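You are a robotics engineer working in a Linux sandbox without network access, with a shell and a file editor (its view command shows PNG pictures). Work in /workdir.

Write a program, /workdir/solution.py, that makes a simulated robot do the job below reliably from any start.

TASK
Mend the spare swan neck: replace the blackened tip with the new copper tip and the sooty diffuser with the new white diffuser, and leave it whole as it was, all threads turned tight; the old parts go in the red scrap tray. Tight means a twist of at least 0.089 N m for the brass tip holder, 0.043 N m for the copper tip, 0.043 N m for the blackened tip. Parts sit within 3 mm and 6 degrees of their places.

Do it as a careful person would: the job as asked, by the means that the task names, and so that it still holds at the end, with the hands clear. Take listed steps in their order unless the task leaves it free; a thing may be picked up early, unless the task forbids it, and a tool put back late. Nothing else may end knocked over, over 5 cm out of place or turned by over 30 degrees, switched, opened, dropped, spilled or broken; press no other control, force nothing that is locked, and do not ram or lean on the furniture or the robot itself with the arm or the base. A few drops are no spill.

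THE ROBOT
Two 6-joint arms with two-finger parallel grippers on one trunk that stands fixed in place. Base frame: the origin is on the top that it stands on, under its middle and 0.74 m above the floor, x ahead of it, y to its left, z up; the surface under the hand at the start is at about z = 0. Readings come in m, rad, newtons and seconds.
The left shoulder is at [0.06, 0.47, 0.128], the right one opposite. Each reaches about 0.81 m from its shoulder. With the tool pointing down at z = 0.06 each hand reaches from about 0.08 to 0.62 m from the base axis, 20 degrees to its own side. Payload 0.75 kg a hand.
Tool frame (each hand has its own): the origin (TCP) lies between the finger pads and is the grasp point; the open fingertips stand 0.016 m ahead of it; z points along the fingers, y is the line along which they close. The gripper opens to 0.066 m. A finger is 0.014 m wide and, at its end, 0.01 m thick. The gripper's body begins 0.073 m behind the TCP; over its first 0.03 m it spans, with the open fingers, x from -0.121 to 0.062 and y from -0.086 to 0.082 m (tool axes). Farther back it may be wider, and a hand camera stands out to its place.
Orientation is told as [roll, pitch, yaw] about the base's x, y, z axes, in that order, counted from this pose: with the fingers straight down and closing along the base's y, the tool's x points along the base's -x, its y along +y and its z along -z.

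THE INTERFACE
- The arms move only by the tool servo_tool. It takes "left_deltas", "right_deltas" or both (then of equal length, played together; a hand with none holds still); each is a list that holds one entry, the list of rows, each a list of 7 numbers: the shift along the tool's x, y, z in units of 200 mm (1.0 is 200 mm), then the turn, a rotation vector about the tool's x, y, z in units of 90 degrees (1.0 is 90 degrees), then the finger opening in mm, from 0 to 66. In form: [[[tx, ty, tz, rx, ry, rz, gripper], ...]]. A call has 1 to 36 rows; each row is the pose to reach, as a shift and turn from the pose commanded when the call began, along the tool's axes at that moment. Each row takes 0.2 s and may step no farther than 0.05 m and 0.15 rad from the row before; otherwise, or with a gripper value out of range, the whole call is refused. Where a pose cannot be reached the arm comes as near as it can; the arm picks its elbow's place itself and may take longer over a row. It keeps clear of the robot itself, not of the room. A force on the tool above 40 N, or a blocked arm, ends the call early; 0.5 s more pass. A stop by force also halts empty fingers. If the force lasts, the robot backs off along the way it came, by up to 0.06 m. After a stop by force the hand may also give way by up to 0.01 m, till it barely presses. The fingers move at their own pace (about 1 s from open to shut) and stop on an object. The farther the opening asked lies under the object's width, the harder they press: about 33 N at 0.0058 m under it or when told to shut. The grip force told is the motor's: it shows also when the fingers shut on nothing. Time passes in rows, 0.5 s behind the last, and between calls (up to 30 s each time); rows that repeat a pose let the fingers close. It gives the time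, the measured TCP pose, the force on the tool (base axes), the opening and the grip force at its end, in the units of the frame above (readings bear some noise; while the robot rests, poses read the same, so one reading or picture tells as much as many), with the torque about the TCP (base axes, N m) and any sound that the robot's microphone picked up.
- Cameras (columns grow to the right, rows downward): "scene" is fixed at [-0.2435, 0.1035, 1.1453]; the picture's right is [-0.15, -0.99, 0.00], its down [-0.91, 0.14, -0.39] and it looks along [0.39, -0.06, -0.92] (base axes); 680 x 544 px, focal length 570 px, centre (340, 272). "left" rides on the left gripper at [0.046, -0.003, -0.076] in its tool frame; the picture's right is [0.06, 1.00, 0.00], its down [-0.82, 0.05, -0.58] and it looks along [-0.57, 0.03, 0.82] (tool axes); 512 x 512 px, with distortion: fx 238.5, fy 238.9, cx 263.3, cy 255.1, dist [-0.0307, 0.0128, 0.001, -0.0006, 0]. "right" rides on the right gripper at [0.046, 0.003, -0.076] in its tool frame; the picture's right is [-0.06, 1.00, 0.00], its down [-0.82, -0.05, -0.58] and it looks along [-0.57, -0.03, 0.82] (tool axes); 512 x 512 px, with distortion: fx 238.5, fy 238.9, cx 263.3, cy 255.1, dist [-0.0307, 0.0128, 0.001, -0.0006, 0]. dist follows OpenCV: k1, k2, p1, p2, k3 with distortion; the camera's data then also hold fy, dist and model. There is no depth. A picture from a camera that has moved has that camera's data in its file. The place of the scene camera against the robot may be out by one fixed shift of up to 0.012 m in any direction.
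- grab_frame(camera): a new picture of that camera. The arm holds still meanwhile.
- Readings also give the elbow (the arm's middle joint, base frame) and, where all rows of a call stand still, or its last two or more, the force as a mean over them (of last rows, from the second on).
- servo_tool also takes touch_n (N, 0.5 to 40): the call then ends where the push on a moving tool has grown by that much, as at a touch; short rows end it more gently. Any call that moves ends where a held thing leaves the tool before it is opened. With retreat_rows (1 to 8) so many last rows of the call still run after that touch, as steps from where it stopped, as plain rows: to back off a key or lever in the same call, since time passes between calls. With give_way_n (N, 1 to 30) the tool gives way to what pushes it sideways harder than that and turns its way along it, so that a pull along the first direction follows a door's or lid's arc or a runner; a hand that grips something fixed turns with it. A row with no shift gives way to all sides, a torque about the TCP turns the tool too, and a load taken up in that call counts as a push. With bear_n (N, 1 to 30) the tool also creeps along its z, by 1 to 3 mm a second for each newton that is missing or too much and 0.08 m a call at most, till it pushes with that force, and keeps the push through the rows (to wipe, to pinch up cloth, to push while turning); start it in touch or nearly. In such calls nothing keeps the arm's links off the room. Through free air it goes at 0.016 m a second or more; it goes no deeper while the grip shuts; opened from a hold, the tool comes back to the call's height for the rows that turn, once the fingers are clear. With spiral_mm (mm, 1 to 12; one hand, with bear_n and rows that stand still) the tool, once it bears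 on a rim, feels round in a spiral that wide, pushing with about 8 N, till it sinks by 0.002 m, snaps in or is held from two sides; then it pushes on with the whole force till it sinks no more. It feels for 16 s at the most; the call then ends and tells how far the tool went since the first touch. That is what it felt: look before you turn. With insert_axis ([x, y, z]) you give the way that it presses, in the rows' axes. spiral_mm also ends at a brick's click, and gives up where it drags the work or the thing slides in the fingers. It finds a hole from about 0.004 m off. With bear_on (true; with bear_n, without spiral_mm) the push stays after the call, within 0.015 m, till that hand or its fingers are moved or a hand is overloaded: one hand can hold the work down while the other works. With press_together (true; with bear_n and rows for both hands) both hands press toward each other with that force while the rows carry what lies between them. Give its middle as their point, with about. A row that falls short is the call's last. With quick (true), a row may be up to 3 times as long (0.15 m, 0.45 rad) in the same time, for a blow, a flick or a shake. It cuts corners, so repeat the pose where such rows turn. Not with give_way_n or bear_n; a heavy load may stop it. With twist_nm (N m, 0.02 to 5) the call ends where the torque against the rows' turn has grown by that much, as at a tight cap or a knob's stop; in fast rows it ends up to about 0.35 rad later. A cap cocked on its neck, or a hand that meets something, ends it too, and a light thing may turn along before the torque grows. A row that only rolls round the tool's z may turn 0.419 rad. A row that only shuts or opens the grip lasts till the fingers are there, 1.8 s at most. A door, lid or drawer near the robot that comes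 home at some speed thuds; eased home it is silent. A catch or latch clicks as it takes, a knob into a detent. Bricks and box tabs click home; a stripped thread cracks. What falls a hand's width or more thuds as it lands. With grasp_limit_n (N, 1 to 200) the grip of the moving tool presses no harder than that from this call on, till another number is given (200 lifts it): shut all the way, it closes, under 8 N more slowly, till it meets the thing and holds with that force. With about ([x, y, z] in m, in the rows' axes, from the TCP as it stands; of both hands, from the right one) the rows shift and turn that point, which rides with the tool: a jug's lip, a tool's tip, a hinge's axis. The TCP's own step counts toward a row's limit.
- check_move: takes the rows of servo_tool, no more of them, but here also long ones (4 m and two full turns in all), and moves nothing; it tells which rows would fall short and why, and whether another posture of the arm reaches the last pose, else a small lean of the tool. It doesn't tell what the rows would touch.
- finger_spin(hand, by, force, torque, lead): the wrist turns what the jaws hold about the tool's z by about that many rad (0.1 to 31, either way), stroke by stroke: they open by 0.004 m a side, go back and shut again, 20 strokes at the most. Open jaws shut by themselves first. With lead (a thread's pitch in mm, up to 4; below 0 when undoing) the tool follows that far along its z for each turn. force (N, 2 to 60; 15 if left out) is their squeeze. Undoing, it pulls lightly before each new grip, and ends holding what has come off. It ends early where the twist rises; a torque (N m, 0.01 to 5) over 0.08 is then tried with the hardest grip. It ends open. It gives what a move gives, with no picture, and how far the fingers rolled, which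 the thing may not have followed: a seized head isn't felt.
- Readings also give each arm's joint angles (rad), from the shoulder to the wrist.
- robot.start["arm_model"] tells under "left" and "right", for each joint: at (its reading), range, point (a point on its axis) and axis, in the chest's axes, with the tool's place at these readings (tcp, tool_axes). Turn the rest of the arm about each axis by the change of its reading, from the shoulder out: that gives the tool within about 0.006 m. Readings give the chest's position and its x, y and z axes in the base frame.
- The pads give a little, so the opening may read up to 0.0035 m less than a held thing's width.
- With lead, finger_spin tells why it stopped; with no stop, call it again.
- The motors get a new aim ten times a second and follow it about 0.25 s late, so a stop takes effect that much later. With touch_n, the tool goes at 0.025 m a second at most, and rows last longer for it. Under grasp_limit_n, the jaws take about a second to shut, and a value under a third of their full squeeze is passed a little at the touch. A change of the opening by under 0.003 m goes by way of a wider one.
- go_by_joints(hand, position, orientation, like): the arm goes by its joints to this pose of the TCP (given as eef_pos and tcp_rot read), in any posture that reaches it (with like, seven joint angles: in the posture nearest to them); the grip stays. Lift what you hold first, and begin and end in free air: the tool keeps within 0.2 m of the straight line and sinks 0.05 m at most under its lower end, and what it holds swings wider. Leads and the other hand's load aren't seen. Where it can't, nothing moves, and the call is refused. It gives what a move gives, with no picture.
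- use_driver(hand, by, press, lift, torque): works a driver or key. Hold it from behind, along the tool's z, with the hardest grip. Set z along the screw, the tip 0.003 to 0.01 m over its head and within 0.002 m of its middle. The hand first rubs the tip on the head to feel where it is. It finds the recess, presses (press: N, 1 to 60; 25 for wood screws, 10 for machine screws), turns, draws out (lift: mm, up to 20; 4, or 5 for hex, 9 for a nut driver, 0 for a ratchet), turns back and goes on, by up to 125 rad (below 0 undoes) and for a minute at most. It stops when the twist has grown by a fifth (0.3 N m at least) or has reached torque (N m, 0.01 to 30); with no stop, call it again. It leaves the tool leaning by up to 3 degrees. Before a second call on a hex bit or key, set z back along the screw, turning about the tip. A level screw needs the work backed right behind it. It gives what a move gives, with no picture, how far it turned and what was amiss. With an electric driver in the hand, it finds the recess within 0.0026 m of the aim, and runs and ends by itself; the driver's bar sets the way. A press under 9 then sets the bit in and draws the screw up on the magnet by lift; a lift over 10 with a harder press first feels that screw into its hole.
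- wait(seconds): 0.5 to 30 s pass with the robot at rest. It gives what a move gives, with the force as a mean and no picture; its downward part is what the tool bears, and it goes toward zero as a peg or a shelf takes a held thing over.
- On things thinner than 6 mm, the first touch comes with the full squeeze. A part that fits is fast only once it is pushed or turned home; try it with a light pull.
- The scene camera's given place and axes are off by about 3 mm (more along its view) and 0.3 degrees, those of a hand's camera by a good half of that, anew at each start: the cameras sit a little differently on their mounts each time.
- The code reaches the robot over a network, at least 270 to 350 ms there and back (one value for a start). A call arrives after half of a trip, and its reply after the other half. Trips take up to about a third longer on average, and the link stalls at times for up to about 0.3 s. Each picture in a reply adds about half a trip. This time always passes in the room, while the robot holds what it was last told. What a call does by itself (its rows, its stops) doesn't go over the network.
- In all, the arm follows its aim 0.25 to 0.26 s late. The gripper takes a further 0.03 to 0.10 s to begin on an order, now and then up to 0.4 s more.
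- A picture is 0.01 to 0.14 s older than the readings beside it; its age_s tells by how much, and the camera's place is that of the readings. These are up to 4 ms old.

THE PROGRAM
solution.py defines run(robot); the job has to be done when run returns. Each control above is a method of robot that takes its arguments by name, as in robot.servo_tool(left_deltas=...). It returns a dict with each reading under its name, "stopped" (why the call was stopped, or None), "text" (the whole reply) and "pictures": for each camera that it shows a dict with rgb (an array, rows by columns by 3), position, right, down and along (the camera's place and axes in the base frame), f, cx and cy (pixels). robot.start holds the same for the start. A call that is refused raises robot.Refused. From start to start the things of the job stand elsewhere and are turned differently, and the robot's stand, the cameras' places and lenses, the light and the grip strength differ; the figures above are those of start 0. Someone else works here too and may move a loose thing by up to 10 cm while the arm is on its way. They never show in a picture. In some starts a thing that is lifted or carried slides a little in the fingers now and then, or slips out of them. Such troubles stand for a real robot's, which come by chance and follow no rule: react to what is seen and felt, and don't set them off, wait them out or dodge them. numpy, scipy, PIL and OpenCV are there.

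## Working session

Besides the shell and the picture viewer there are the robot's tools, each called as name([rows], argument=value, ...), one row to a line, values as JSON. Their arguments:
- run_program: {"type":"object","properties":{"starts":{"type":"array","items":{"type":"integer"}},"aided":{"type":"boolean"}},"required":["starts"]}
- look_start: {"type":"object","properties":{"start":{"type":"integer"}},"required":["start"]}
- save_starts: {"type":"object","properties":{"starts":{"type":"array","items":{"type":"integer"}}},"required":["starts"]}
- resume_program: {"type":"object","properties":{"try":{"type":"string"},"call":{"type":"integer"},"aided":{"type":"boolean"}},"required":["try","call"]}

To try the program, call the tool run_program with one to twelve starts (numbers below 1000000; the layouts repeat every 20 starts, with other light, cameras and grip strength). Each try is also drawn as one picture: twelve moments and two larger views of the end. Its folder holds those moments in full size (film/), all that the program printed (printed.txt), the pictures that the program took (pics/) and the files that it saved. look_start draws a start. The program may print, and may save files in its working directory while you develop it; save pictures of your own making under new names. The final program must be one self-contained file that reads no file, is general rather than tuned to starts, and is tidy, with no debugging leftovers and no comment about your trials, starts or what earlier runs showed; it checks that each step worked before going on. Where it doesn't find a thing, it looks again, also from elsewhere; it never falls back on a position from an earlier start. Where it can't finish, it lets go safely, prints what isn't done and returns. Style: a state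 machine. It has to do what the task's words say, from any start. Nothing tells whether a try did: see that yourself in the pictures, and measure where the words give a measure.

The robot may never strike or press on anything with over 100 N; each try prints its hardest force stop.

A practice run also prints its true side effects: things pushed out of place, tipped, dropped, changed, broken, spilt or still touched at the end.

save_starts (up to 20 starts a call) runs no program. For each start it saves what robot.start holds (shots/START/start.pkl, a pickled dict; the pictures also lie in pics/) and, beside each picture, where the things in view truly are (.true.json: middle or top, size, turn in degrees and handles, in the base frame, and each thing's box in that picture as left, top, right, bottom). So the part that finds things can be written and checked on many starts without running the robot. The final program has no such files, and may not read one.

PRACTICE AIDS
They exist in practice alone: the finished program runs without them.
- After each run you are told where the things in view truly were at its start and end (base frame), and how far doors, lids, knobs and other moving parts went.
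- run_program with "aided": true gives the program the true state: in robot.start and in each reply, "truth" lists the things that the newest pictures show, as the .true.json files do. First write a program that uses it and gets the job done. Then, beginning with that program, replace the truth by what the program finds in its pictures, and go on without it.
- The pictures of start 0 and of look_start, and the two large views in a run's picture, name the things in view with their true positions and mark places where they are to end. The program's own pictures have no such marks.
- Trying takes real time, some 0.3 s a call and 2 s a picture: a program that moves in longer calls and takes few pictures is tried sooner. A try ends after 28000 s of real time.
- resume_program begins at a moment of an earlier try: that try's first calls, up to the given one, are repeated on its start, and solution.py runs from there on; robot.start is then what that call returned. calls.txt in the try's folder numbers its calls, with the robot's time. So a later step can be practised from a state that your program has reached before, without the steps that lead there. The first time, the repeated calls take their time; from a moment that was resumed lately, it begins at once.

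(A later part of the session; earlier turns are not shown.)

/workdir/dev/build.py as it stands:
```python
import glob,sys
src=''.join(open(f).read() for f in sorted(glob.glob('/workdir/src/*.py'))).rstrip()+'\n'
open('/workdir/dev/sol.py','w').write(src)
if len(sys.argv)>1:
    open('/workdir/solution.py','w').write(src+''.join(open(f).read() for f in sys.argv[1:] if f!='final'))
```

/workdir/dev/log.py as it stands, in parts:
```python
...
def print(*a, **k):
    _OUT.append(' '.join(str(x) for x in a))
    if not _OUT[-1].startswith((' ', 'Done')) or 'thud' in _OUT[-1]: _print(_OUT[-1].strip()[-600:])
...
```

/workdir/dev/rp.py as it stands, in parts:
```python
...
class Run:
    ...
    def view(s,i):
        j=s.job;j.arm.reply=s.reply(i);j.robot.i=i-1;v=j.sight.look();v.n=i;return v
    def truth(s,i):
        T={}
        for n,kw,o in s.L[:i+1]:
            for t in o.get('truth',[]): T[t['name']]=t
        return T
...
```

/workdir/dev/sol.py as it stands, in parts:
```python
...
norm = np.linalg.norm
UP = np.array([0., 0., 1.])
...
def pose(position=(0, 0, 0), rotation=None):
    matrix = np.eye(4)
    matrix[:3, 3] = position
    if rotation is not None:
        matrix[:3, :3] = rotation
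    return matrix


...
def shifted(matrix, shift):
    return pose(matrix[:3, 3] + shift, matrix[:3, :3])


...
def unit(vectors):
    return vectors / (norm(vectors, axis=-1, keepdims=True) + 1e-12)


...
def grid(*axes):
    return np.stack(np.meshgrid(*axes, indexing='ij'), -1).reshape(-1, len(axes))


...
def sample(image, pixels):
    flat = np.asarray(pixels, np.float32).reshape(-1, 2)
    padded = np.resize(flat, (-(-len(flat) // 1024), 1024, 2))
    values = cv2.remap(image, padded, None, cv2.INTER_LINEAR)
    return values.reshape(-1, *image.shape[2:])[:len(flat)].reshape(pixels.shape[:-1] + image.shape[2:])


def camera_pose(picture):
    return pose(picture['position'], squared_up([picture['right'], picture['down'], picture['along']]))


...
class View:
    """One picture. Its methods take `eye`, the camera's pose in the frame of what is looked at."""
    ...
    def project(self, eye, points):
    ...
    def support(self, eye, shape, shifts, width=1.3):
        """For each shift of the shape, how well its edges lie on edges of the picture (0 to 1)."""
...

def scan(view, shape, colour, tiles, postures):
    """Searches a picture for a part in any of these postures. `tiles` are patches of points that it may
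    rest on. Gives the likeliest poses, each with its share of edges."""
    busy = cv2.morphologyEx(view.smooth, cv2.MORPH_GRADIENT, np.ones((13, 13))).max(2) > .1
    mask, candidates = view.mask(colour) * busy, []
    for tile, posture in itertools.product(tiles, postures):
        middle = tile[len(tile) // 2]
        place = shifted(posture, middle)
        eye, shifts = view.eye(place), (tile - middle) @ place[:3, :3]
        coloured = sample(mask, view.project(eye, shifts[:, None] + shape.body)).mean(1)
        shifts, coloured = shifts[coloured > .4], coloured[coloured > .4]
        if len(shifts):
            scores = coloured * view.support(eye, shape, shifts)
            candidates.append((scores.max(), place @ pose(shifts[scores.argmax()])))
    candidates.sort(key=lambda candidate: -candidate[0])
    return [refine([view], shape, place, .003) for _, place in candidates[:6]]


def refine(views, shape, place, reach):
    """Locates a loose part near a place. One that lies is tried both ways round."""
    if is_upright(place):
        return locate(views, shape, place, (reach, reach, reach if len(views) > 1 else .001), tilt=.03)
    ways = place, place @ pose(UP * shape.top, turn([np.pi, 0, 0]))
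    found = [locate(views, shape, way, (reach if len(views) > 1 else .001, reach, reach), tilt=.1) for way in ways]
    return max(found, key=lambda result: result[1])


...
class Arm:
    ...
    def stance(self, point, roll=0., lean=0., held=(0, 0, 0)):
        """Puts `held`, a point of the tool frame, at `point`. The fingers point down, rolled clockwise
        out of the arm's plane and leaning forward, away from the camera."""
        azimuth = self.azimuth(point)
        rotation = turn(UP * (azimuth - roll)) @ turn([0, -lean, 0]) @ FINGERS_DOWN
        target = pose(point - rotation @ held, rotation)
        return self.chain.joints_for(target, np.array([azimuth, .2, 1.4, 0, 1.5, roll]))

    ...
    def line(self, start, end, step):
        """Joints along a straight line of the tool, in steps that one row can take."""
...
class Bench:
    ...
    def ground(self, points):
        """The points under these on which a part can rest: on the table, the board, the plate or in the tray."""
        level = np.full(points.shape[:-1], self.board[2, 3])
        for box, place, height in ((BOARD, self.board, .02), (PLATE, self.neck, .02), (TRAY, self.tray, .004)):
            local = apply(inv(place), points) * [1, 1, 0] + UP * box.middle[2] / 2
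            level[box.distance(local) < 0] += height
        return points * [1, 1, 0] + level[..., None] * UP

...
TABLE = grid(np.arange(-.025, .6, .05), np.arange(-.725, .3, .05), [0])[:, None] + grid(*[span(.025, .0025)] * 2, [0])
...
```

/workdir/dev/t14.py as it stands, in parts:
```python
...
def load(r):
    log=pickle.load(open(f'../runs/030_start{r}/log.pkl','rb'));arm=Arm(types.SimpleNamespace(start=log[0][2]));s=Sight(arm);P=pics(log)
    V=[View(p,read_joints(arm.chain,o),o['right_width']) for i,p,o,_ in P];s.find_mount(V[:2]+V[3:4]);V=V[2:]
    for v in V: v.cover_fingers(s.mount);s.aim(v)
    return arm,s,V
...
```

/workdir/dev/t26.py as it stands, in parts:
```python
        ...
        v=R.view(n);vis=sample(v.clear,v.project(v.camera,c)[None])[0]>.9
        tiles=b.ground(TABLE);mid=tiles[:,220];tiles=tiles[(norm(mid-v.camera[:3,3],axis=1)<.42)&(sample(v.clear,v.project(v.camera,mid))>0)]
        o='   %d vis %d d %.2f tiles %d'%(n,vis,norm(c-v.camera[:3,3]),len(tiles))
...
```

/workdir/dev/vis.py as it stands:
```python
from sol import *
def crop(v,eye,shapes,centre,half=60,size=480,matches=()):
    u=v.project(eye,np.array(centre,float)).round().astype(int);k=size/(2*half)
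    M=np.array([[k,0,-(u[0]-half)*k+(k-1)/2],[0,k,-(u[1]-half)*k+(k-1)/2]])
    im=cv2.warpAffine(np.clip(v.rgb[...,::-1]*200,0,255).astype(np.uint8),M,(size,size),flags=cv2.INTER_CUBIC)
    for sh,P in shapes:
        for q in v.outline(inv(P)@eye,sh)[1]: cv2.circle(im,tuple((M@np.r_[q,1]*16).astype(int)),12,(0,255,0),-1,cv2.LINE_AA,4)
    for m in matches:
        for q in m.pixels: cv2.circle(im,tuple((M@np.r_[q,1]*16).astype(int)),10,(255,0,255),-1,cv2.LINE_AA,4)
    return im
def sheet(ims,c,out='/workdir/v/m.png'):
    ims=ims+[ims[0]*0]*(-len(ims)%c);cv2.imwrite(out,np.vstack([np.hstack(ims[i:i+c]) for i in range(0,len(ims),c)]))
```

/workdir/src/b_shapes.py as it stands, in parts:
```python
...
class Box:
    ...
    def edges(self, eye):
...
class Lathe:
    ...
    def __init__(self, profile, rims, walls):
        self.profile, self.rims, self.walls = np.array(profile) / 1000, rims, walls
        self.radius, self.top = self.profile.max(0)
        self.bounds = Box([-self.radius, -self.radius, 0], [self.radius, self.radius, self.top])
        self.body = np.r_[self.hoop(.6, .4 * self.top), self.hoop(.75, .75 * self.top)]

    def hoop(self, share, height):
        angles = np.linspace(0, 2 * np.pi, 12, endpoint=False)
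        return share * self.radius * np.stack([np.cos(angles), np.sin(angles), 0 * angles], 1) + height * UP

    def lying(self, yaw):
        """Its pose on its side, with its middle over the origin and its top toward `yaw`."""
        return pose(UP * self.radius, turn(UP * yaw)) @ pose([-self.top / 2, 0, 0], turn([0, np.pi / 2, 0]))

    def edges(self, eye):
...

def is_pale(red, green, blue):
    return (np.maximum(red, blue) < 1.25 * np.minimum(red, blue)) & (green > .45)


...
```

View /workdir/v/m.png

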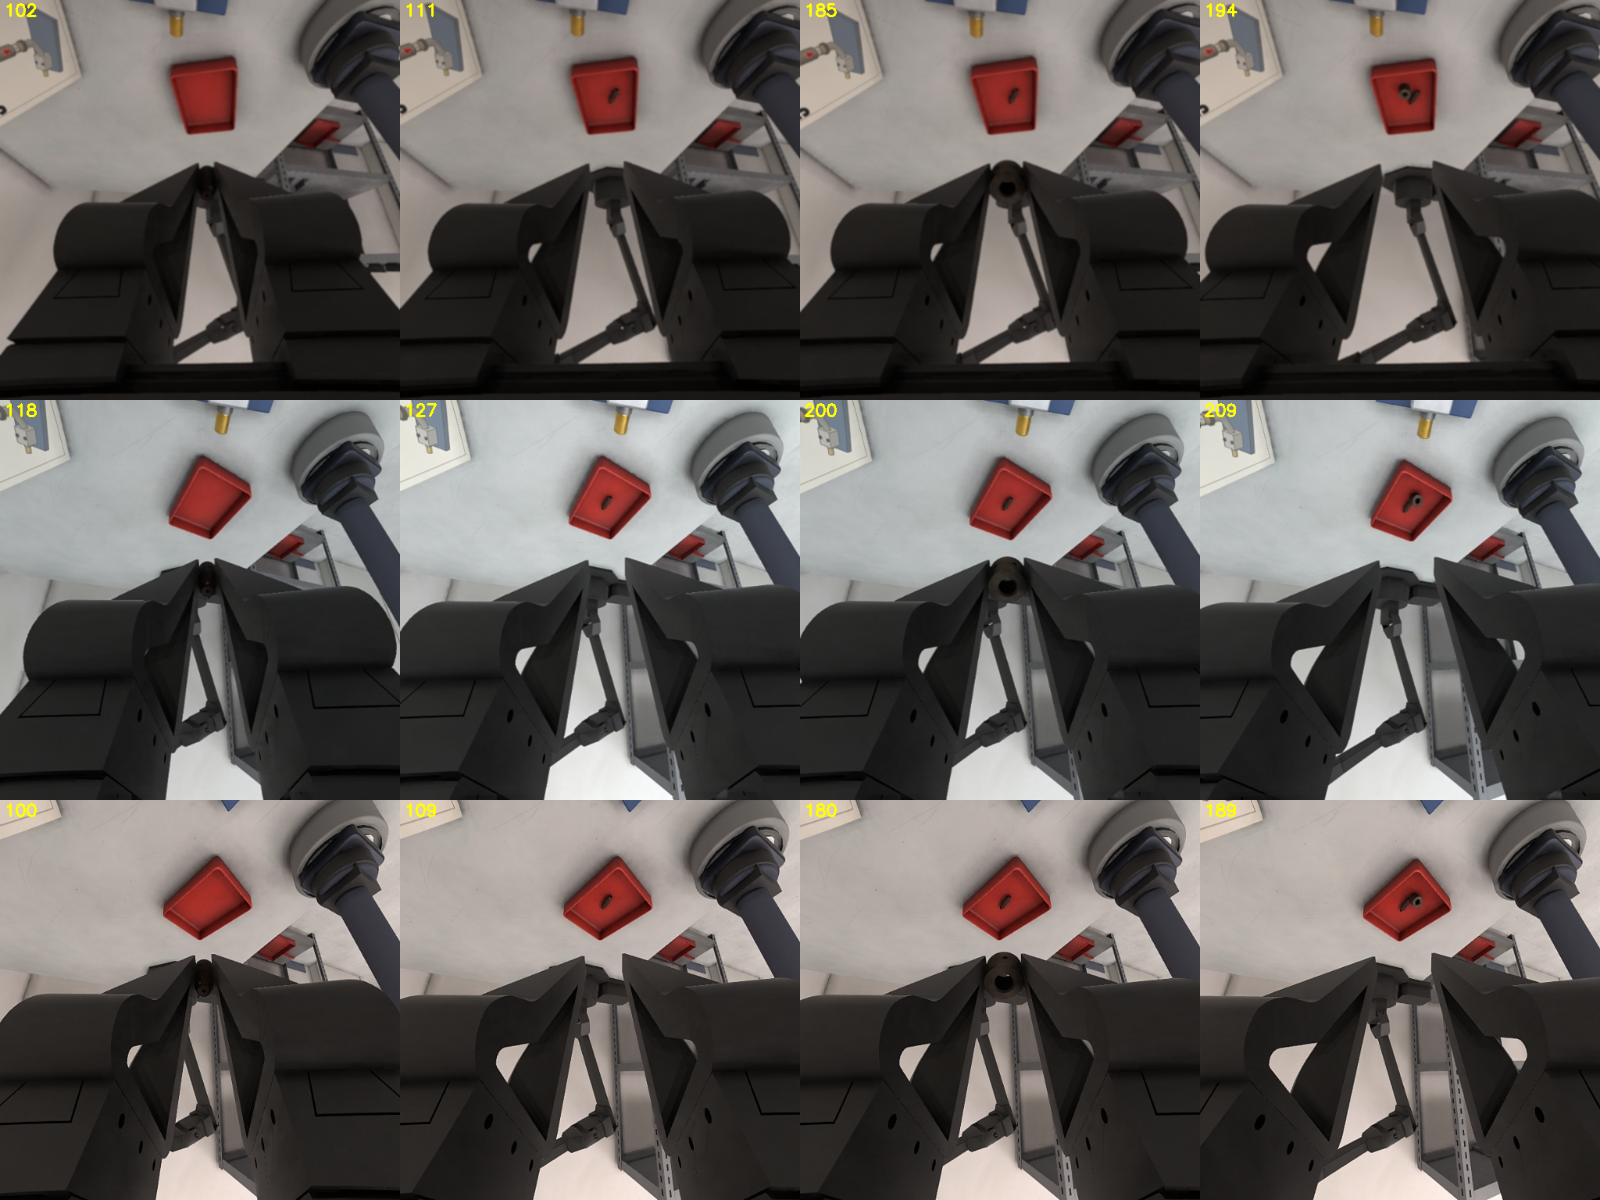

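```bash
cd /workdir && python3 - <<'E'
import re
s=open('src/c_view.py').read()
a=s.index('def scan(');b=s.index('def refine(')
s=s[:a]+'''def scan(view, shape, colour, tiles, postures):
    """Searches a picture for a part in any of these postures. `tiles` are patches of points that it may
    rest on. Gives the likeliest poses, each with its share of edges."""
    mask, candidates = view.mask(colour), []
    middles = tiles[:, tiles.shape[1] // 2]
    seen = (norm(middles - view.camera[:3, 3], axis=1) < .42) & (sample(view.clear, view.project(view.camera, middles)) > 0)
    for (tile, middle), posture in itertools.product(zip(tiles[seen], middles[seen]), postures):
        place = shifted(posture, middle)
        eye, shifts = view.eye(place), (tile - middle) @ place[:3, :3]
        inside, beside = (sample(mask, view.project(eye, shifts[:, None] + points)).mean(1)
                          for points in (shape.body, shape.flanks(eye[:3, 3])))
        likely = inside - .8 * beside > .35
        if likely.any():
            scores = (inside - .8 * beside)[likely] * view.support(eye, shape, shifts[likely])
            candidates.append((scores.max(), place @ pose(shifts[likely][scores.argmax()])))
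    candidates.sort(key=lambda candidate: -candidate[0])
    return [refine([view], shape, place, .003) for _, place in candidates[:5]]


'''+s[b:]
open('src/c_view.py','w').write(s)
s=open('src/b_shapes.py').read()
s=s.replace('''    def lying(self, yaw):''','''    def flanks(self, eye):
        """Points that show just beside the shape, to its left and right."""
        side, height = grid([-1, 1], [.1, .3, .5, .7, .9]).T[..., None]
        return side * unit(np.cross(UP, eye)) * (self.radius + .005) + height * self.top * UP

    def lying(self, yaw):''')
open('src/b_shapes.py','w').write(s)
s=open('dev/t26.py').read()
s=s.replace("tiles=b.ground(TABLE);mid=tiles[:,220];tiles=tiles[(norm(mid-v.camera[:3,3],axis=1)<.42)&(sample(v.clear,v.project(v.camera,mid))>0)]","tiles=b.ground(TABLE)")
open('dev/t26.py','w').write(s)
E
python3 dev/build.py; cd dev; (python3 t26.py s 2 4 6 > /tmp/a.txt 2>&1 &); python3 t26.py s 13 14 18 > /tmp/b.txt 2>&1; sleep 5; cat /tmp/a.txt /tmp/b.txt
```

```text
2 nickel gas shroud [0.273, -0.251, 0.042] 0
   90 vis 1 d 0.36 tiles 273 | 0.2s true 0.71 false 0.22 | 1.8s true 0.00 false 0.35
   92 vis 1 d 0.30 tiles 273 | 0.3s true 0.75 false 0.27 | 2.7s true 0.00 false 0.45
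   94 vis 0 d 0.36 tiles 273 | 0.2s true 0.00 false 0.05 | 2.3s true 0.00 false 0.00
   97 vis 1 d 0.30 tiles 273 | 0.3s true 0.82 false 0.35 | 2.2s true 0.00 false 0.34
   99 vis 1 d 0.41 tiles 273 | 0.2s true 0.00 false 0.14 | 1.7s true 0.00 false 0.11
   102 vis 1 d 0.32 tiles 273 | 0.3s true 0.76 false 0.22 | 2.3s true 0.00 false 0.38
4 nickel gas shroud [0.267, -0.337, 0.042] 0
   93 vis 1 d 0.32 tiles 273 | 0.2s true 0.79 false 0.23 | 1.9s true 0.00 false 0.33
   95 vis 1 d 0.30 tiles 273 | 0.3s true 0.71 false 0.27 | 2.3s true 0.00 false 0.45
   97 vis 0 d 0.33 tiles 273 | 0.2s true 0.00 false 0.14 | 1.7s true 0.00 false 0.05
   100 vis 0 d 0.31 tiles 273 | 0.2s true 0.00 false 0.22 | 2.1s true 0.00 false 0.39
   102 vis 0 d 0.36 tiles 273 | 0.3s true 0.51 false 0.24 | 2.2s true 0.00 false 0.56
   105 vis 0 d 0.34 tiles 273 | 0.4s true 0.00 false 0.41 | 2.3s true 0.00 false 0.44
6 nickel gas shroud [0.301, -0.284, 0.014] 90
   78 vis 1 d 0.37 tiles 273 | 0.3s true 0.00 false 0.31 | 2.1s true 0.86 false 0.00 yaw 47
   80 vis 1 d 0.33 tiles 273 | 0.3s true 0.00 false 0.44 | 2.3s true 0.76 false 0.45 yaw 48
   82 vis 0 d 0.36 tiles 273 | 0.2s true 0.00 false 0.01 | 1.7s true 0.00 false 0.00
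   85 vis 0 d 0.33 tiles 273 | 0.2s true 0.00 false 0.26 | 2.7s true 0.00 false 0.44
   87 vis 1 d 0.41 tiles 273 | 0.2s true 0.00 false 0.18 | 1.9s true 0.00 false 0.56
   90 vis 1 d 0.36 tiles 273 | 0.3s true 0.00 false 0.38 | 2.3s true 0.72 false 0.36 yaw 48
13 nickel gas shroud [0.295, -0.433, 0.014] 90
   102 vis 1 d 0.33 tiles 273 | 0.3s true 0.00 false 0.40 | 2.0s true 0.55 false 0.52 yaw 119
   104 vis 1 d 0.35 tiles 273 | 0.3s true 0.00 false 0.45 | 2.6s true 0.60 false 0.58 yaw -57
   106 vis 1 d 0.33 tiles 273 | 0.2s true 0.00 false 0.44 | 1.9s true 0.86 false 0.54 yaw -55
   109 vis 0 d 0.38 tiles 273 | 0.2s true 0.00 false 0.44 | 2.3s true 0.00 false 0.29
   111 vis 1 d 0.34 tiles 273 | 0.2s true 0.00 false 0.46 | 1.9s true 0.61 false 0.56 yaw 122
   114 vis 0 d 0.42 tiles 273 | 0.2s true 0.00 false 0.27 | 2.6s true 0.00 false 0.30
14 nickel gas shroud [0.264, -0.161, 0.014] 90
   90 vis 1 d 0.44 tiles 273 | 0.3s true 0.00 false 0.31 | 2.0s true 0.00 false 0.65
   92 vis 1 d 0.35 tiles 273 | 0.3s true 0.00 false 0.45 | 2.6s true 0.91 false 0.61 yaw 59
   94 vis 0 d 0.43 tiles 273 | 0.2s true 0.00 false 0.16 | 2.0s true 0.00 false 0.36
   97 vis 1 d 0.33 tiles 273 | 0.3s true 0.00 false 0.49 | 2.8s true 0.55 false 0.45 yaw -120
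   99 vis 1 d 0.50 tiles 273 | 0.3s true 0.00 false 0.27 | 2.3s true 0.00 false 0.32
   102 vis 1 d 0.34 tiles 273 | 0.3s true 0.00 false 0.37 | 2.4s true 0.00 false 0.47
18 nickel gas shroud [0.268, -0.199, 0.014] 90
   78 vis 1 d 0.42 tiles 273 | 0.2s true 0.00 false 0.19 | 2.0s true 0.43 false 0.43 yaw 47
   80 vis 1 d 0.35 tiles 273 | 0.2s true 0.00 false 0.45 | 2.0s true 0.91 false 0.42 yaw 44
   82 vis 0 d 0.41 tiles 273 | 0.1s true 0.00 false 0.01 | 1.5s true 0.00 false 0.00
   85 vis 1 d 0.33 tiles 273 | 0.3s true 0.00 false 0.60 | 2.3s true 0.51 false 0.33 yaw 38
   87 vis 1 d 0.47 tiles 273 | 0.2s true 0.00 false 0.23 | 1.9s true 0.00 false 0.07
   90 vis 1 d 0.34 tiles 273 | 0.3s true 0.00 false 0.39 | 2.1s true 0.59 false 0.42 yaw -133
```

```bash
cd /workdir/dev; (python3 t26.py t 2 4 6 13 14 18 > /tmp/a.txt 2>&1 &); python3 t26.py d 2 4 6 13 14 18 > /tmp/b.txt 2>&1; sleep 8; cat /tmp/a.txt /tmp/b.txt | grep -v 'vis 0' | sed 's/tiles 273//'
```

```text
2 copper tip [0.248, -0.437, 0.015] 0
   90 vis 1 d 0.32  | 0.2s true 0.90 false 0.00 | 1.9s true 0.40 false 0.45
   92 vis 1 d 0.35  | 0.1s true 0.96 false 0.00 | 1.7s true 0.00 false 0.46
   94 vis 1 d 0.34  | 0.1s true 0.87 false 0.00 | 1.6s true 0.44 false 0.44
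   99 vis 1 d 0.35  | 0.1s true 0.95 false 0.00 | 1.8s true 0.44 false 0.00
   102 vis 1 d 0.42  | 0.2s true 0.92 false 0.53 | 1.6s true 0.00 false 0.76
4 copper tip [0.267, -0.305, 0.005] 90
   93 vis 1 d 0.37  | 0.1s true 0.00 false 0.35 | 1.5s true 0.35 false 0.18 yaw -9
   95 vis 1 d 0.33  | 0.2s true 0.71 false 0.52 | 1.6s true 0.90 false 0.00 yaw 34
   100 vis 1 d 0.34  | 0.1s true 0.50 false 0.47 | 1.6s true 0.84 false 0.00 yaw 34
   102 vis 1 d 0.41  | 0.1s true 0.00 false 0.49 | 1.5s true 0.55 false 0.52 yaw -95
   105 vis 1 d 0.36  | 0.2s true 0.42 false 0.52 | 1.6s true 0.95 false 0.00 yaw 36
6 copper tip [0.232, -0.348, 0.005] 90
   78 vis 1 d 0.35  | 0.1s true 0.37 false 0.27 | 1.6s true 0.96 false 0.00 yaw -39
   80 vis 1 d 0.33  | 0.2s true 0.00 false 0.65 | 1.6s true 0.94 false 0.00 yaw -39
   90 vis 1 d 0.37  | 0.1s true 0.00 false 0.41 | 1.6s true 0.75 false 0.00 yaw -38
13 copper tip [0.257, -0.266, 0.015] 0
   102 vis 1 d 0.38  | 0.2s true 0.93 false 0.00 | 1.7s true 0.00 false 0.59
   104 vis 1 d 0.32  | 0.2s true 0.81 false 0.61 | 1.7s true 0.00 false 0.59
   109 vis 1 d 0.32  | 0.1s true 0.68 false 0.00 | 1.6s true 0.00 false 0.52
   111 vis 1 d 0.43  | 0.1s true 0.00 false 0.00 | 1.4s true 0.00 false 0.00
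   114 vis 1 d 0.34  | 0.1s true 0.94 false 0.30 | 1.6s true 0.00 false 0.63
14 copper tip [0.239, -0.241, 0.015] 0
   90 vis 1 d 0.38  | 0.1s true 0.86 false 0.00 | 1.7s true 0.53 false 0.53
   92 vis 1 d 0.33  | 0.2s true 0.91 false 0.51 | 1.7s true 0.00 false 0.67
   97 vis 1 d 0.32  | 0.2s true 0.77 false 0.34 | 1.6s true 0.00 false 0.34
   102 vis 1 d 0.33  | 0.2s true 0.96 false 0.56 | 1.6s true 0.00 false 0.60
18 copper tip [0.269, -0.353, 0.015] 0
   78 vis 1 d 0.35  | 0.1s true 0.91 false 0.00 | 1.5s true 0.00 false 0.36
   80 vis 1 d 0.33  | 0.1s true 0.94 false 0.60 | 1.6s true 0.00 false 0.56
2 white diffuser [0.345, -0.045, 0.01] 90
   92 vis 1 d 0.44  | 0.3s true 0.00 false 0.25 | 2.6s true 0.00 false 0.49
   97 vis 1 d 0.40  | 0.3s true 0.00 false 0.36 | 2.8s true 0.00 false 0.63
   99 vis 1 d 0.59  | 0.2s true 0.00 false 0.24 | 2.3s true 0.00 false 0.29
   102 vis 1 d 0.40  | 0.3s true 0.00 false 0.36 | 2.8s true 0.00 false 0.57
4 white diffuser [0.262, -0.436, 0.008] 0
   93 vis 1 d 0.33  | 0.2s true 0.24 false 0.26 | 2.2s true 0.00 false 0.47
   95 vis 1 d 0.35  | 0.3s true 0.00 false 0.61 | 2.4s true 0.00 false 0.96
   97 vis 1 d 0.34  | 0.2s true 0.00 false 0.27 | 2.2s true 0.00 false 0.38
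   102 vis 1 d 0.35  | 0.2s true 0.33 false 0.51 | 2.4s true 0.00 false 0.49
   105 vis 1 d 0.42  | 0.3s true 0.00 false 0.28 | 2.8s true 0.00 false 0.62
6 white diffuser [0.207, -0.328, 0.008] 180
   78 vis 1 d 0.35  | 0.3s true 0.00 false 0.34 | 2.3s true 0.00 false 0.65
   80 vis 1 d 0.33  | 0.3s true 0.34 false 0.41 | 2.4s true 0.00 false 0.39
   85 vis 1 d 0.34  | 0.3s true 0.00 false 0.39 | 2.7s true 0.00 false 0.61
   90 vis 1 d 0.36  | 0.3s true 0.00 false 0.29 | 2.7s true 0.00 false 0.52
13 white diffuser [0.274, -0.279, 0.008] 0
   102 vis 1 d 0.38  | 0.2s true 0.00 false 0.42 | 2.2s true 0.44 false 0.49
   104 vis 1 d 0.33  | 0.3s true 0.45 false 0.31 | 2.4s true 0.00 false 0.62
   109 vis 1 d 0.33  | 0.3s true 0.29 false 0.43 | 2.7s true 0.00 false 0.57
   111 vis 1 d 0.42  | 0.2s true 0.00 false 0.27 | 2.4s true 0.00 false 0.56
   114 vis 1 d 0.35  | 0.3s true 0.00 false 0.41 | 2.6s true 0.00 false 0.60
14 white diffuser [0.228, -0.506, 0.008] 180
   90 vis 1 d 0.33  | 0.2s true 0.44 false 0.30 | 2.1s true 0.00 false 0.86
   92 vis 1 d 0.39  | 0.3s true 0.00 false 0.54 | 2.5s true 0.00 false 0.58
   94 vis 1 d 0.37  | 0.2s true 0.00 false 0.29 | 2.1s true 0.00 false 0.42
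   99 vis 1 d 0.35  | 0.2s true 0.33 false 0.24 | 2.3s true 0.00 false 0.36
   102 vis 1 d 0.46  | 0.3s true 0.00 false 0.35 | 2.6s true 0.00 false 0.78
18 white diffuser [0.158, -0.252, 0.028] 0
   78 vis 1 d 0.38  | 0.2s true 0.85 false 0.30 | 2.2s true 0.62 false 0.00
   80 vis 1 d 0.32  | 0.3s true 0.78 false 0.43 | 2.3s true 0.56 false 0.60
   85 vis 1 d 0.32  | 0.3s true 0.82 false 0.17 | 2.6s true 0.52 false 0.00
   90 vis 1 d 0.32  | 0.3s true 0.81 false 0.35 | 2.6s true 0.52 false 0.00
```

```bash
cd /workdir/dev; cat > t30.py <<'E'
from rp import *
ims=[]
for s,ns in ((4,(93,95,97)),(6,(78,80,85)),(13,(104,109,102)),(14,(90,99,92)),(18,(78,80,85))):
    R=Run(f'035_start{s}');b=R.job.bench;off=np.r_[(b.board[:2,3]-R.truth(999)['spares board']['centre'][:2]),-.002]
    c=np.array(R.truth(999)['white diffuser']['centre'])+off
    for n in ns:
        v=R.view(n);ims.append(crop(v,v.camera,[],c,24,240))
        u=v.project(v.camera,c).round().astype(int);p=v.smooth[u[1]-8:u[1]+9,u[0]-8:u[0]+9].reshape(-1,3);k=p.sum(1).argsort()
        print(s,n,'max',p[k[-5]],'p75',p[k[216]],'min',p[k[3]],'table',v.smooth[u[1]-22,u[0]],v.smooth[u[1],u[0]+22])
sheet(ims,6)
E
python3 t30.py
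```

```text
4 93 max [1.23 1.24 1.22] p75 [1.15 1.15 1.12] min [0.32 0.31 0.3 ] table [0.97 0.97 0.97] [1.01 1.01 1.01]
4 95 max [1.19 1.2  1.17] p75 [1.05 1.04 1.  ] min [0.34 0.33 0.32] table [0.92 0.92 0.92] [0.92 0.91 0.91]
4 97 max [1.27 1.29 1.27] p75 [1.23 1.24 1.23] min [0.25 0.25 0.23] table [0.99 0.99 0.99] [0.83 0.83 0.83]
6 78 max [1.31 1.28 1.24] p75 [1.24 1.22 1.18] min [0.35 0.34 0.34] table [0.91 0.91 0.91] [0.96 0.97 0.97]
6 80 max [1.32 1.3  1.25] p75 [1.28 1.26 1.22] min [0.29 0.29 0.29] table [0.91 0.91 0.9 ] [0.95 0.96 0.96]
6 85 max [1.29 1.26 1.22] p75 [1.23 1.21 1.17] min [0.29 0.29 0.29] table [0.66 0.62 0.61] [0.9 0.9 0.9]
13 104 max [1.24 1.22 1.18] p75 [1.1  1.08 1.05] min [0.37 0.37 0.37] table [0.95 0.95 0.95] [0.88 0.89 0.88]
13 109 max [1.26 1.23 1.19] p75 [1.13 1.1  1.06] min [0.29 0.29 0.29] table [0.9  0.9  0.91] [0.97 0.97 0.97]
13 102 max [1.22 1.2  1.15] p75 [0.93 0.92 0.89] min [0.41 0.4  0.38] table [0.93 0.93 0.93] [0.88 0.89 0.89]
14 90 max [1.15 1.14 1.1 ] p75 [1.02 1.01 0.98] min [0.25 0.24 0.23] table [0.8  0.8  0.81] [0.89 0.9  0.9 ]
14 99 max [1.18 1.16 1.13] p75 [0.95 0.93 0.91] min [0.31 0.29 0.27] table [0.79 0.79 0.78] [0.85 0.85 0.85]
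14 92 max [1.23 1.21 1.17] p75 [1.01 1.   0.96] min [0.31 0.3  0.28] table [0.81 0.81 0.81] [0.89 0.89 0.89]
18 78 max [1.36 1.34 1.29] p75 [1.28 1.25 1.21] min [0.32 0.3  0.28] table [0.17 0.17 0.16] [0.88 0.74 0.55]Traceback (most recent call last):
  File "/workdir/dev/t30.py", line 9, in <module>
    print(s,n,'max',p[k[-5]],'p75',p[k[216]],'min',p[k[3]],'table',v.smooth[u[1]-22,u[0]],v.smooth[u[1],u[0]+22])
                      ~^^^^
IndexError: index -5 is out of bounds for axis 0 with size 0
```

View /workdir/v/m.png

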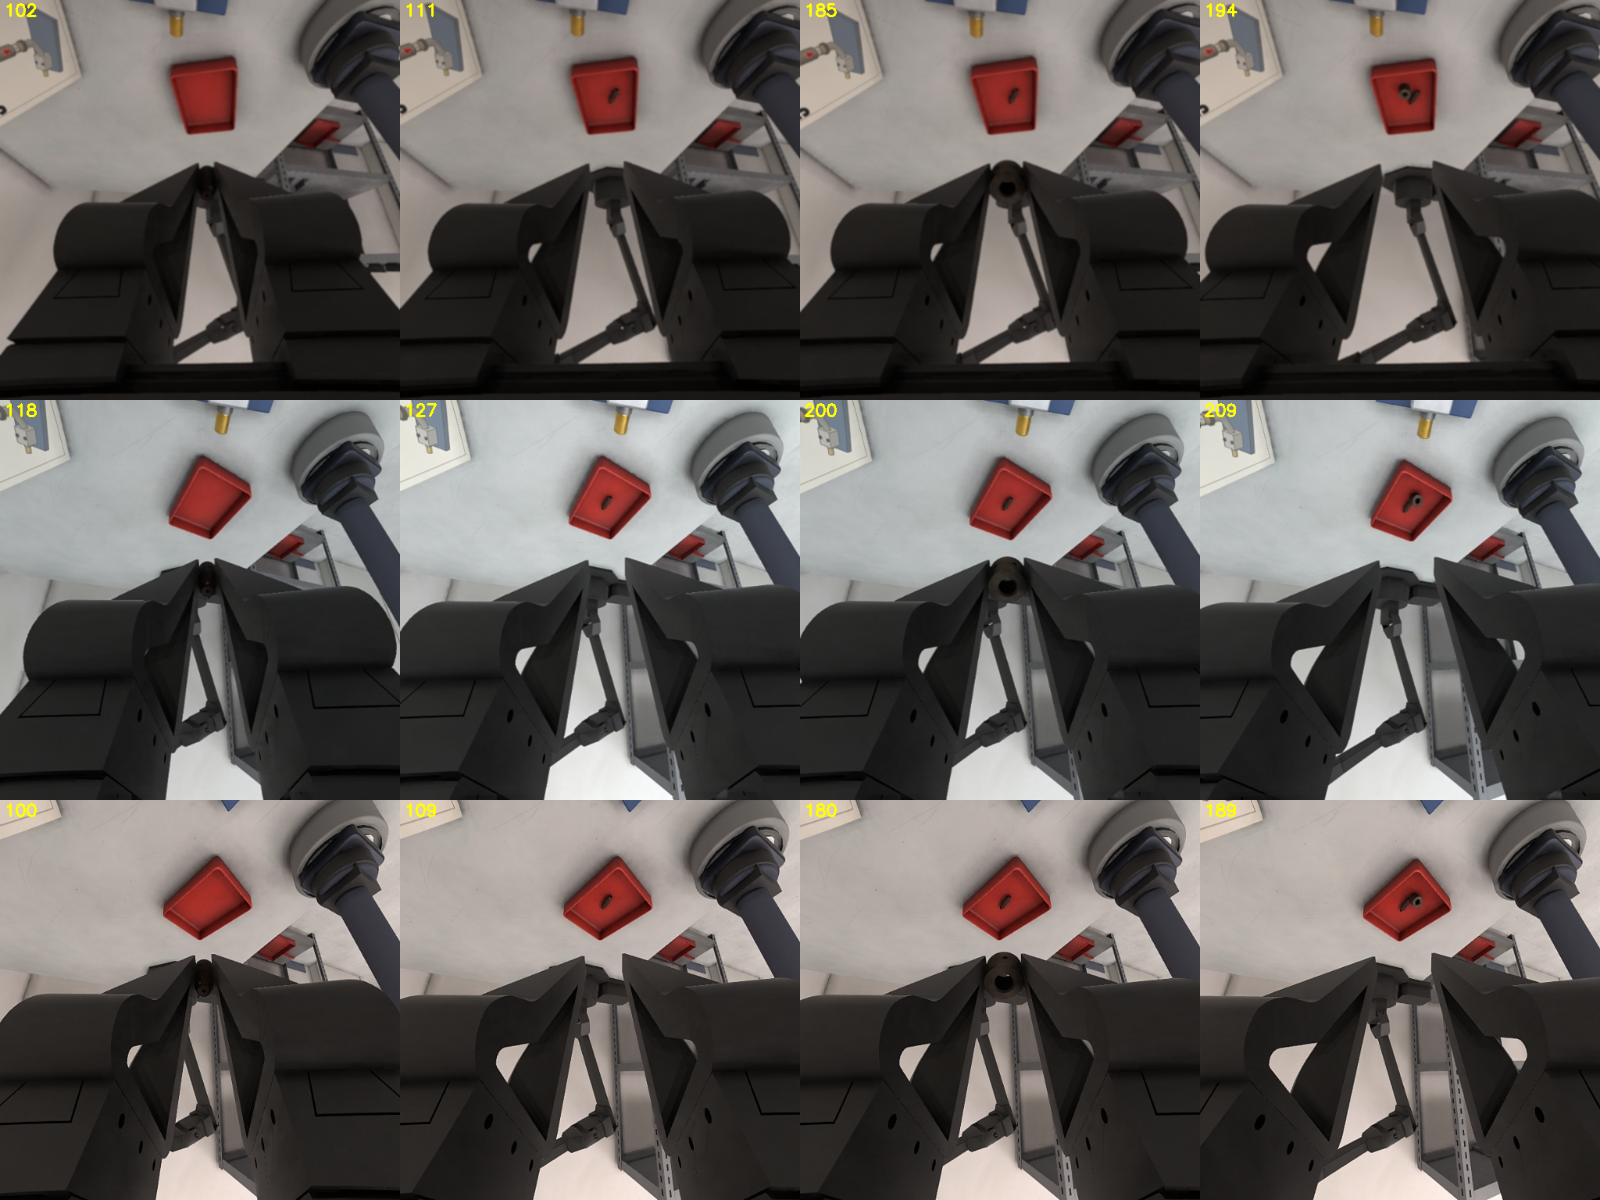

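```bash
cd /workdir && python3 - <<'E'
s=open('src/b_shapes.py').read()
s=s.replace('''def is_pale(red, green, blue):
    return (np.maximum(red, blue) < 1.25 * np.minimum(red, blue)) & (green > .45)''','''def is_white(red, green, blue):
    return (red < 1.15 * blue) & (green > 1.06)''')
s=s.replace("self.hoop(.6, .4 * self.top), self.hoop(.75, .75 * self.top)]","self.hoop(.6, .4 * self.top), self.hoop(.75, .9 * self.top)]")
open('src/b_shapes.py','w').write(s)
s=open('src/g_bench.py').read().replace('is_pale','is_white');open('src/g_bench.py','w').write(s)
E
python3 dev/build.py; cd dev; (python3 t26.py d 2 4 6  > /tmp/a.txt 2>&1 &); python3 t26.py d 13 14 18 > /tmp/b.txt 2>&1; sleep 4; cat /tmp/a.txt /tmp/b.txt | grep -v 'vis 0' | sed 's/tiles 273//'
```

```text
2 white diffuser [0.345, -0.045, 0.01] 90
   92 vis 1 d 0.44  | 0.2s true 0.00 false 0.25 | 1.6s true 0.00 false 0.43
   97 vis 1 d 0.40  | 0.2s true 0.37 false 0.24 | 1.9s true 0.80 false 0.00 yaw 146
   99 vis 1 d 0.59  | 0.2s true 0.00 false 0.00 | 1.7s true 0.00 false 0.00
   102 vis 1 d 0.40  | 0.1s true 0.44 false 0.00 | 1.5s true 0.79 false 0.00 yaw 145
4 white diffuser [0.262, -0.436, 0.008] 0
   93 vis 1 d 0.33  | 0.1s true 0.85 false 0.00 | 1.5s true 0.58 false 0.00
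   95 vis 1 d 0.35  | 0.1s true 0.87 false 0.00 | 1.5s true 0.51 false 0.00
   97 vis 1 d 0.34  | 0.2s true 0.78 false 0.00 | 1.7s true 0.52 false 0.00
   102 vis 1 d 0.35  | 0.2s true 0.85 false 0.00 | 1.9s true 0.67 false 0.00
   105 vis 1 d 0.42  | 0.2s true 0.00 false 0.28 | 1.7s true 0.00 false 0.85
6 white diffuser [0.207, -0.328, 0.008] 180
   78 vis 1 d 0.35  | 0.1s true 0.82 false 0.00 | 1.8s true 0.58 false 0.00
   80 vis 1 d 0.33  | 0.2s true 1.00 false 0.51 | 2.0s true 0.46 false 0.79
   85 vis 1 d 0.34  | 0.2s true 0.84 false 0.30 | 2.3s true 0.36 false 0.77
   90 vis 1 d 0.36  | 0.2s true 0.87 false 0.42 | 1.6s true 0.49 false 0.00
13 white diffuser [0.274, -0.279, 0.008] 0
   102 vis 1 d 0.38  | 0.3s true 0.87 false 0.33 | 2.0s true 0.74 false 0.00
   104 vis 1 d 0.33  | 0.1s true 0.86 false 0.27 | 1.6s true 0.56 false 0.00
   109 vis 1 d 0.33  | 0.2s true 0.86 false 0.33 | 2.0s true 0.43 false 0.00
   111 vis 1 d 0.42  | 0.2s true 0.00 false 0.52 | 1.8s true 0.00 false 0.34
   114 vis 1 d 0.35  | 0.2s true 0.81 false 0.22 | 1.5s true 0.48 false 0.00
14 white diffuser [0.228, -0.506, 0.008] 180
   90 vis 1 d 0.33  | 0.1s true 0.82 false 0.00 | 1.6s true 0.48 false 0.00
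   92 vis 1 d 0.39  | 0.2s true 0.90 false 0.26 | 1.6s true 0.43 false 0.49
   94 vis 1 d 0.37  | 0.2s true 0.83 false 0.00 | 1.7s true 0.41 false 0.00
   99 vis 1 d 0.35  | 0.2s true 0.84 false 0.00 | 1.9s true 0.60 false 0.00
   102 vis 1 d 0.46  | 0.2s true 0.00 false 0.32 | 2.1s true 0.00 false 0.82
18 white diffuser [0.158, -0.252, 0.028] 0
   78 vis 1 d 0.38  | 0.2s true 0.83 false 0.00 | 1.8s true 0.69 false 0.00
   80 vis 1 d 0.32  | 0.2s true 0.78 false 0.36 | 1.9s true 0.55 false 0.62
   85 vis 1 d 0.32  | 0.2s true 0.82 false 0.30 | 2.2s true 0.52 false 0.00
   90 vis 1 d 0.32  | 0.2s true 0.81 false 0.27 | 1.9s true 0.39 false 0.00
```

```bash
cd /workdir/dev; ls ../shots | tr '\n' ' '; cat > t31.py <<'E'
from rp import *
ims=[]
for s in range(20):
    st=pickle.load(open(f'/workdir/shots/{s}/start.pkl','rb'));p=st['pictures']['scene']
    v=View(p,None,.066);v.camera=camera_pose(p);im=p['rgb'][...,::-1].copy()
    for x in (.3,.4):
        q=v.project(v.camera,np.array([[x,.2,0],[x,-.3,0]])).astype(int);cv2.line(im,tuple(q[0]),tuple(q[1]),(0,255,0),1)
    cv2.putText(im,str(s),(185,40),0,.7,(0,255,255),2);ims.append(im[20:340,180:560])
sheet(ims,5)
E
python3 t31.py
```

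```text
0 1 10 11 12 13 14 15 16 17 18 19 2 3 4 5 6 7 8 9 
```

View /workdir/v/m.png

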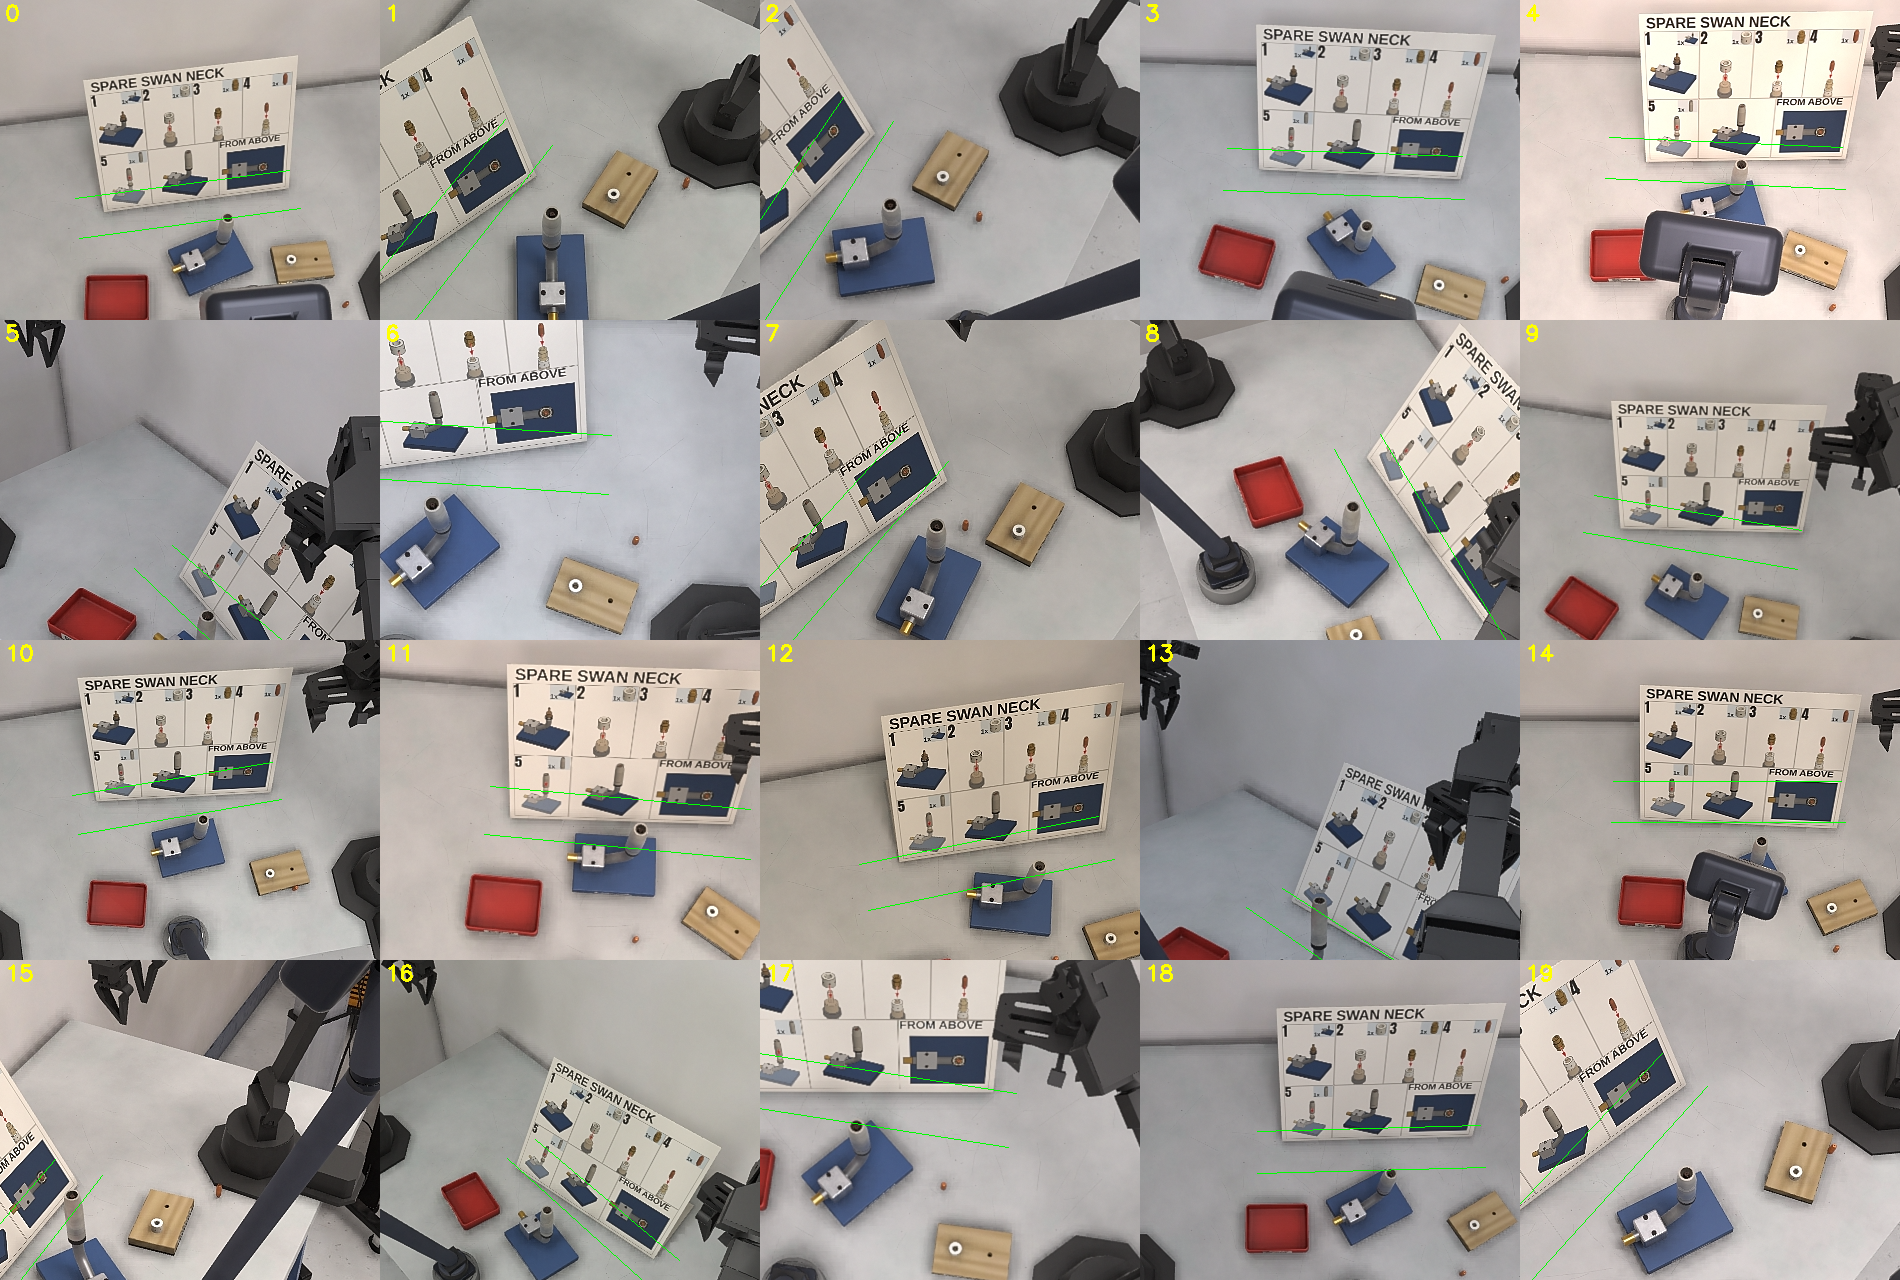

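```bash
cd /workdir/dev; cat > t32.py <<'E'
from rp import *
R=Run('033_start5');a=R.job.arm
print(np.array(R.L[0][2]['arm_model']['right']['range']))
for lean,roll in ((.9,0),(1.0,0),(-.67,0),(-.8,3),(-.9,3),(0,0)):
    for r in (.16,.22,.3,.36,.42):
        print(lean,r,[np.round(a.stance(np.array([.06+r,-.47,z]),roll,lean)[[1,2,4]],2).tolist() for z in (.016,.05,.1)])
E
python3 t32.py
```

```text
[[-3.05  3.05]
 [-1.82  1.22]
 [ 0.    0.  ]
 [ 0.03  3.11]
 [-3.05  3.05]
 [-1.83  2.2 ]
 [-3.05  3.05]]
0.9 0.16 [[-1.0, 3.31, -0.1], [-1.5, 3.2, 0.52], [-1.53, 3.03, 0.72]]
0.9 0.22 [[-0.21, 3.14, -0.71], [-0.64, 3.09, -0.23], [-0.96, 2.96, 0.21]]
0.9 0.3 [[-0.02, 2.87, -0.63], [-0.23, 2.85, -0.39], [-0.48, 2.77, -0.07]]
0.9 0.36 [[0.1, 2.66, -0.54], [-0.06, 2.65, -0.37], [-0.25, 2.59, -0.12]]
0.9 0.42 [[0.21, 2.45, -0.44], [0.09, 2.43, -0.3], [-0.06, 2.39, -0.1]]
1.0 0.16 [[-1.42, 3.37, 0.17], [-1.8, 3.25, 0.67], [-1.68, 3.08, 0.71]]
1.0 0.22 [[0.06, 3.18, -1.12], [-0.54, 3.15, -0.49], [-0.99, 3.03, 0.08]]
1.0 0.3 [[0.08, 2.91, -0.87], [-0.17, 2.9, -0.61], [-0.46, 2.83, -0.25]]
1.0 0.36 [[0.16, 2.71, -0.74], [-0.01, 2.7, -0.56], [-0.23, 2.65, -0.3]]
1.0 0.42 [[0.26, 2.49, -0.62], [0.12, 2.49, -0.49], [-0.05, 2.45, -0.28]]
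-0.67 0.16 [[0.15, 2.36, 1.29], [0.05, 2.33, 1.42], [-0.08, 2.27, 1.6]]
-0.67 0.22 [[0.29, 2.13, 1.38], [0.2, 2.1, 1.49], [0.1, 2.04, 1.65]]
-0.67 0.3 [[0.48, 1.79, 1.53], [0.41, 1.76, 1.62], [0.33, 1.71, 1.76]]
-0.67 0.36 [[0.64, 1.48, 1.67], [0.59, 1.46, 1.75], [0.52, 1.4, 1.88]]
-0.67 0.42 [[0.84, 1.1, 1.85], [0.8, 1.07, 1.93], [0.75, 1.0, 2.06]]
-0.8 0.16 [[-0.78, 3.22, 0.64], [-1.17, 3.13, 0.86], [-1.31, 2.97, 1.07]]
-0.8 0.22 [[-0.33, 3.07, 0.44], [-0.64, 3.01, 0.26], [-0.89, 2.89, 0.44]]
-0.8 0.3 [[-0.08, 2.81, -0.44], [-0.26, 2.78, 0.24], [-0.47, 2.7, 0.21]]
-0.8 0.36 [[0.06, 2.6, -0.37], [-0.07, 2.58, 0.21], [-0.24, 2.51, 0.17]]
-0.8 0.42 [[0.19, 2.39, -0.29], [0.08, 2.37, 0.17], [-0.05, 2.31, 0.16]]
-0.9 0.16 [[-0.44, 3.27, 0.89], [-1.13, 3.18, 1.19], [-1.33, 3.02, 1.4]]
-0.9 0.22 [[-0.19, 3.12, 0.7], [-0.6, 3.08, 0.39], [-0.92, 2.96, 0.42]]
-0.9 0.3 [[-0.01, 2.86, -0.64], [-0.22, 2.84, 0.4], [-0.47, 2.76, 0.22]]
-0.9 0.36 [[0.1, 2.65, -0.55], [-0.05, 2.64, 0.37], [-0.24, 2.58, 0.2]]
-0.9 0.42 [[0.22, 2.44, -0.46], [0.1, 2.43, 0.31], [-0.05, 2.38, 0.17]]
0 0.16 [[-0.38, 2.74, 0.76], [-0.5, 2.67, 0.95], [-0.61, 2.55, 1.18]]
0 0.22 [[-0.17, 2.55, 0.74], [-0.27, 2.49, 0.9], [-0.38, 2.39, 1.11]]
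0 0.3 [[0.07, 2.26, 0.8], [-0.01, 2.22, 0.92], [-0.11, 2.13, 1.1]]
0 0.36 [[0.22, 2.03, 0.87], [0.16, 1.99, 0.98], [0.08, 1.91, 1.14]]
0 0.42 [[0.39, 1.77, 0.97], [0.33, 1.73, 1.06], [0.26, 1.65, 1.21]]
```

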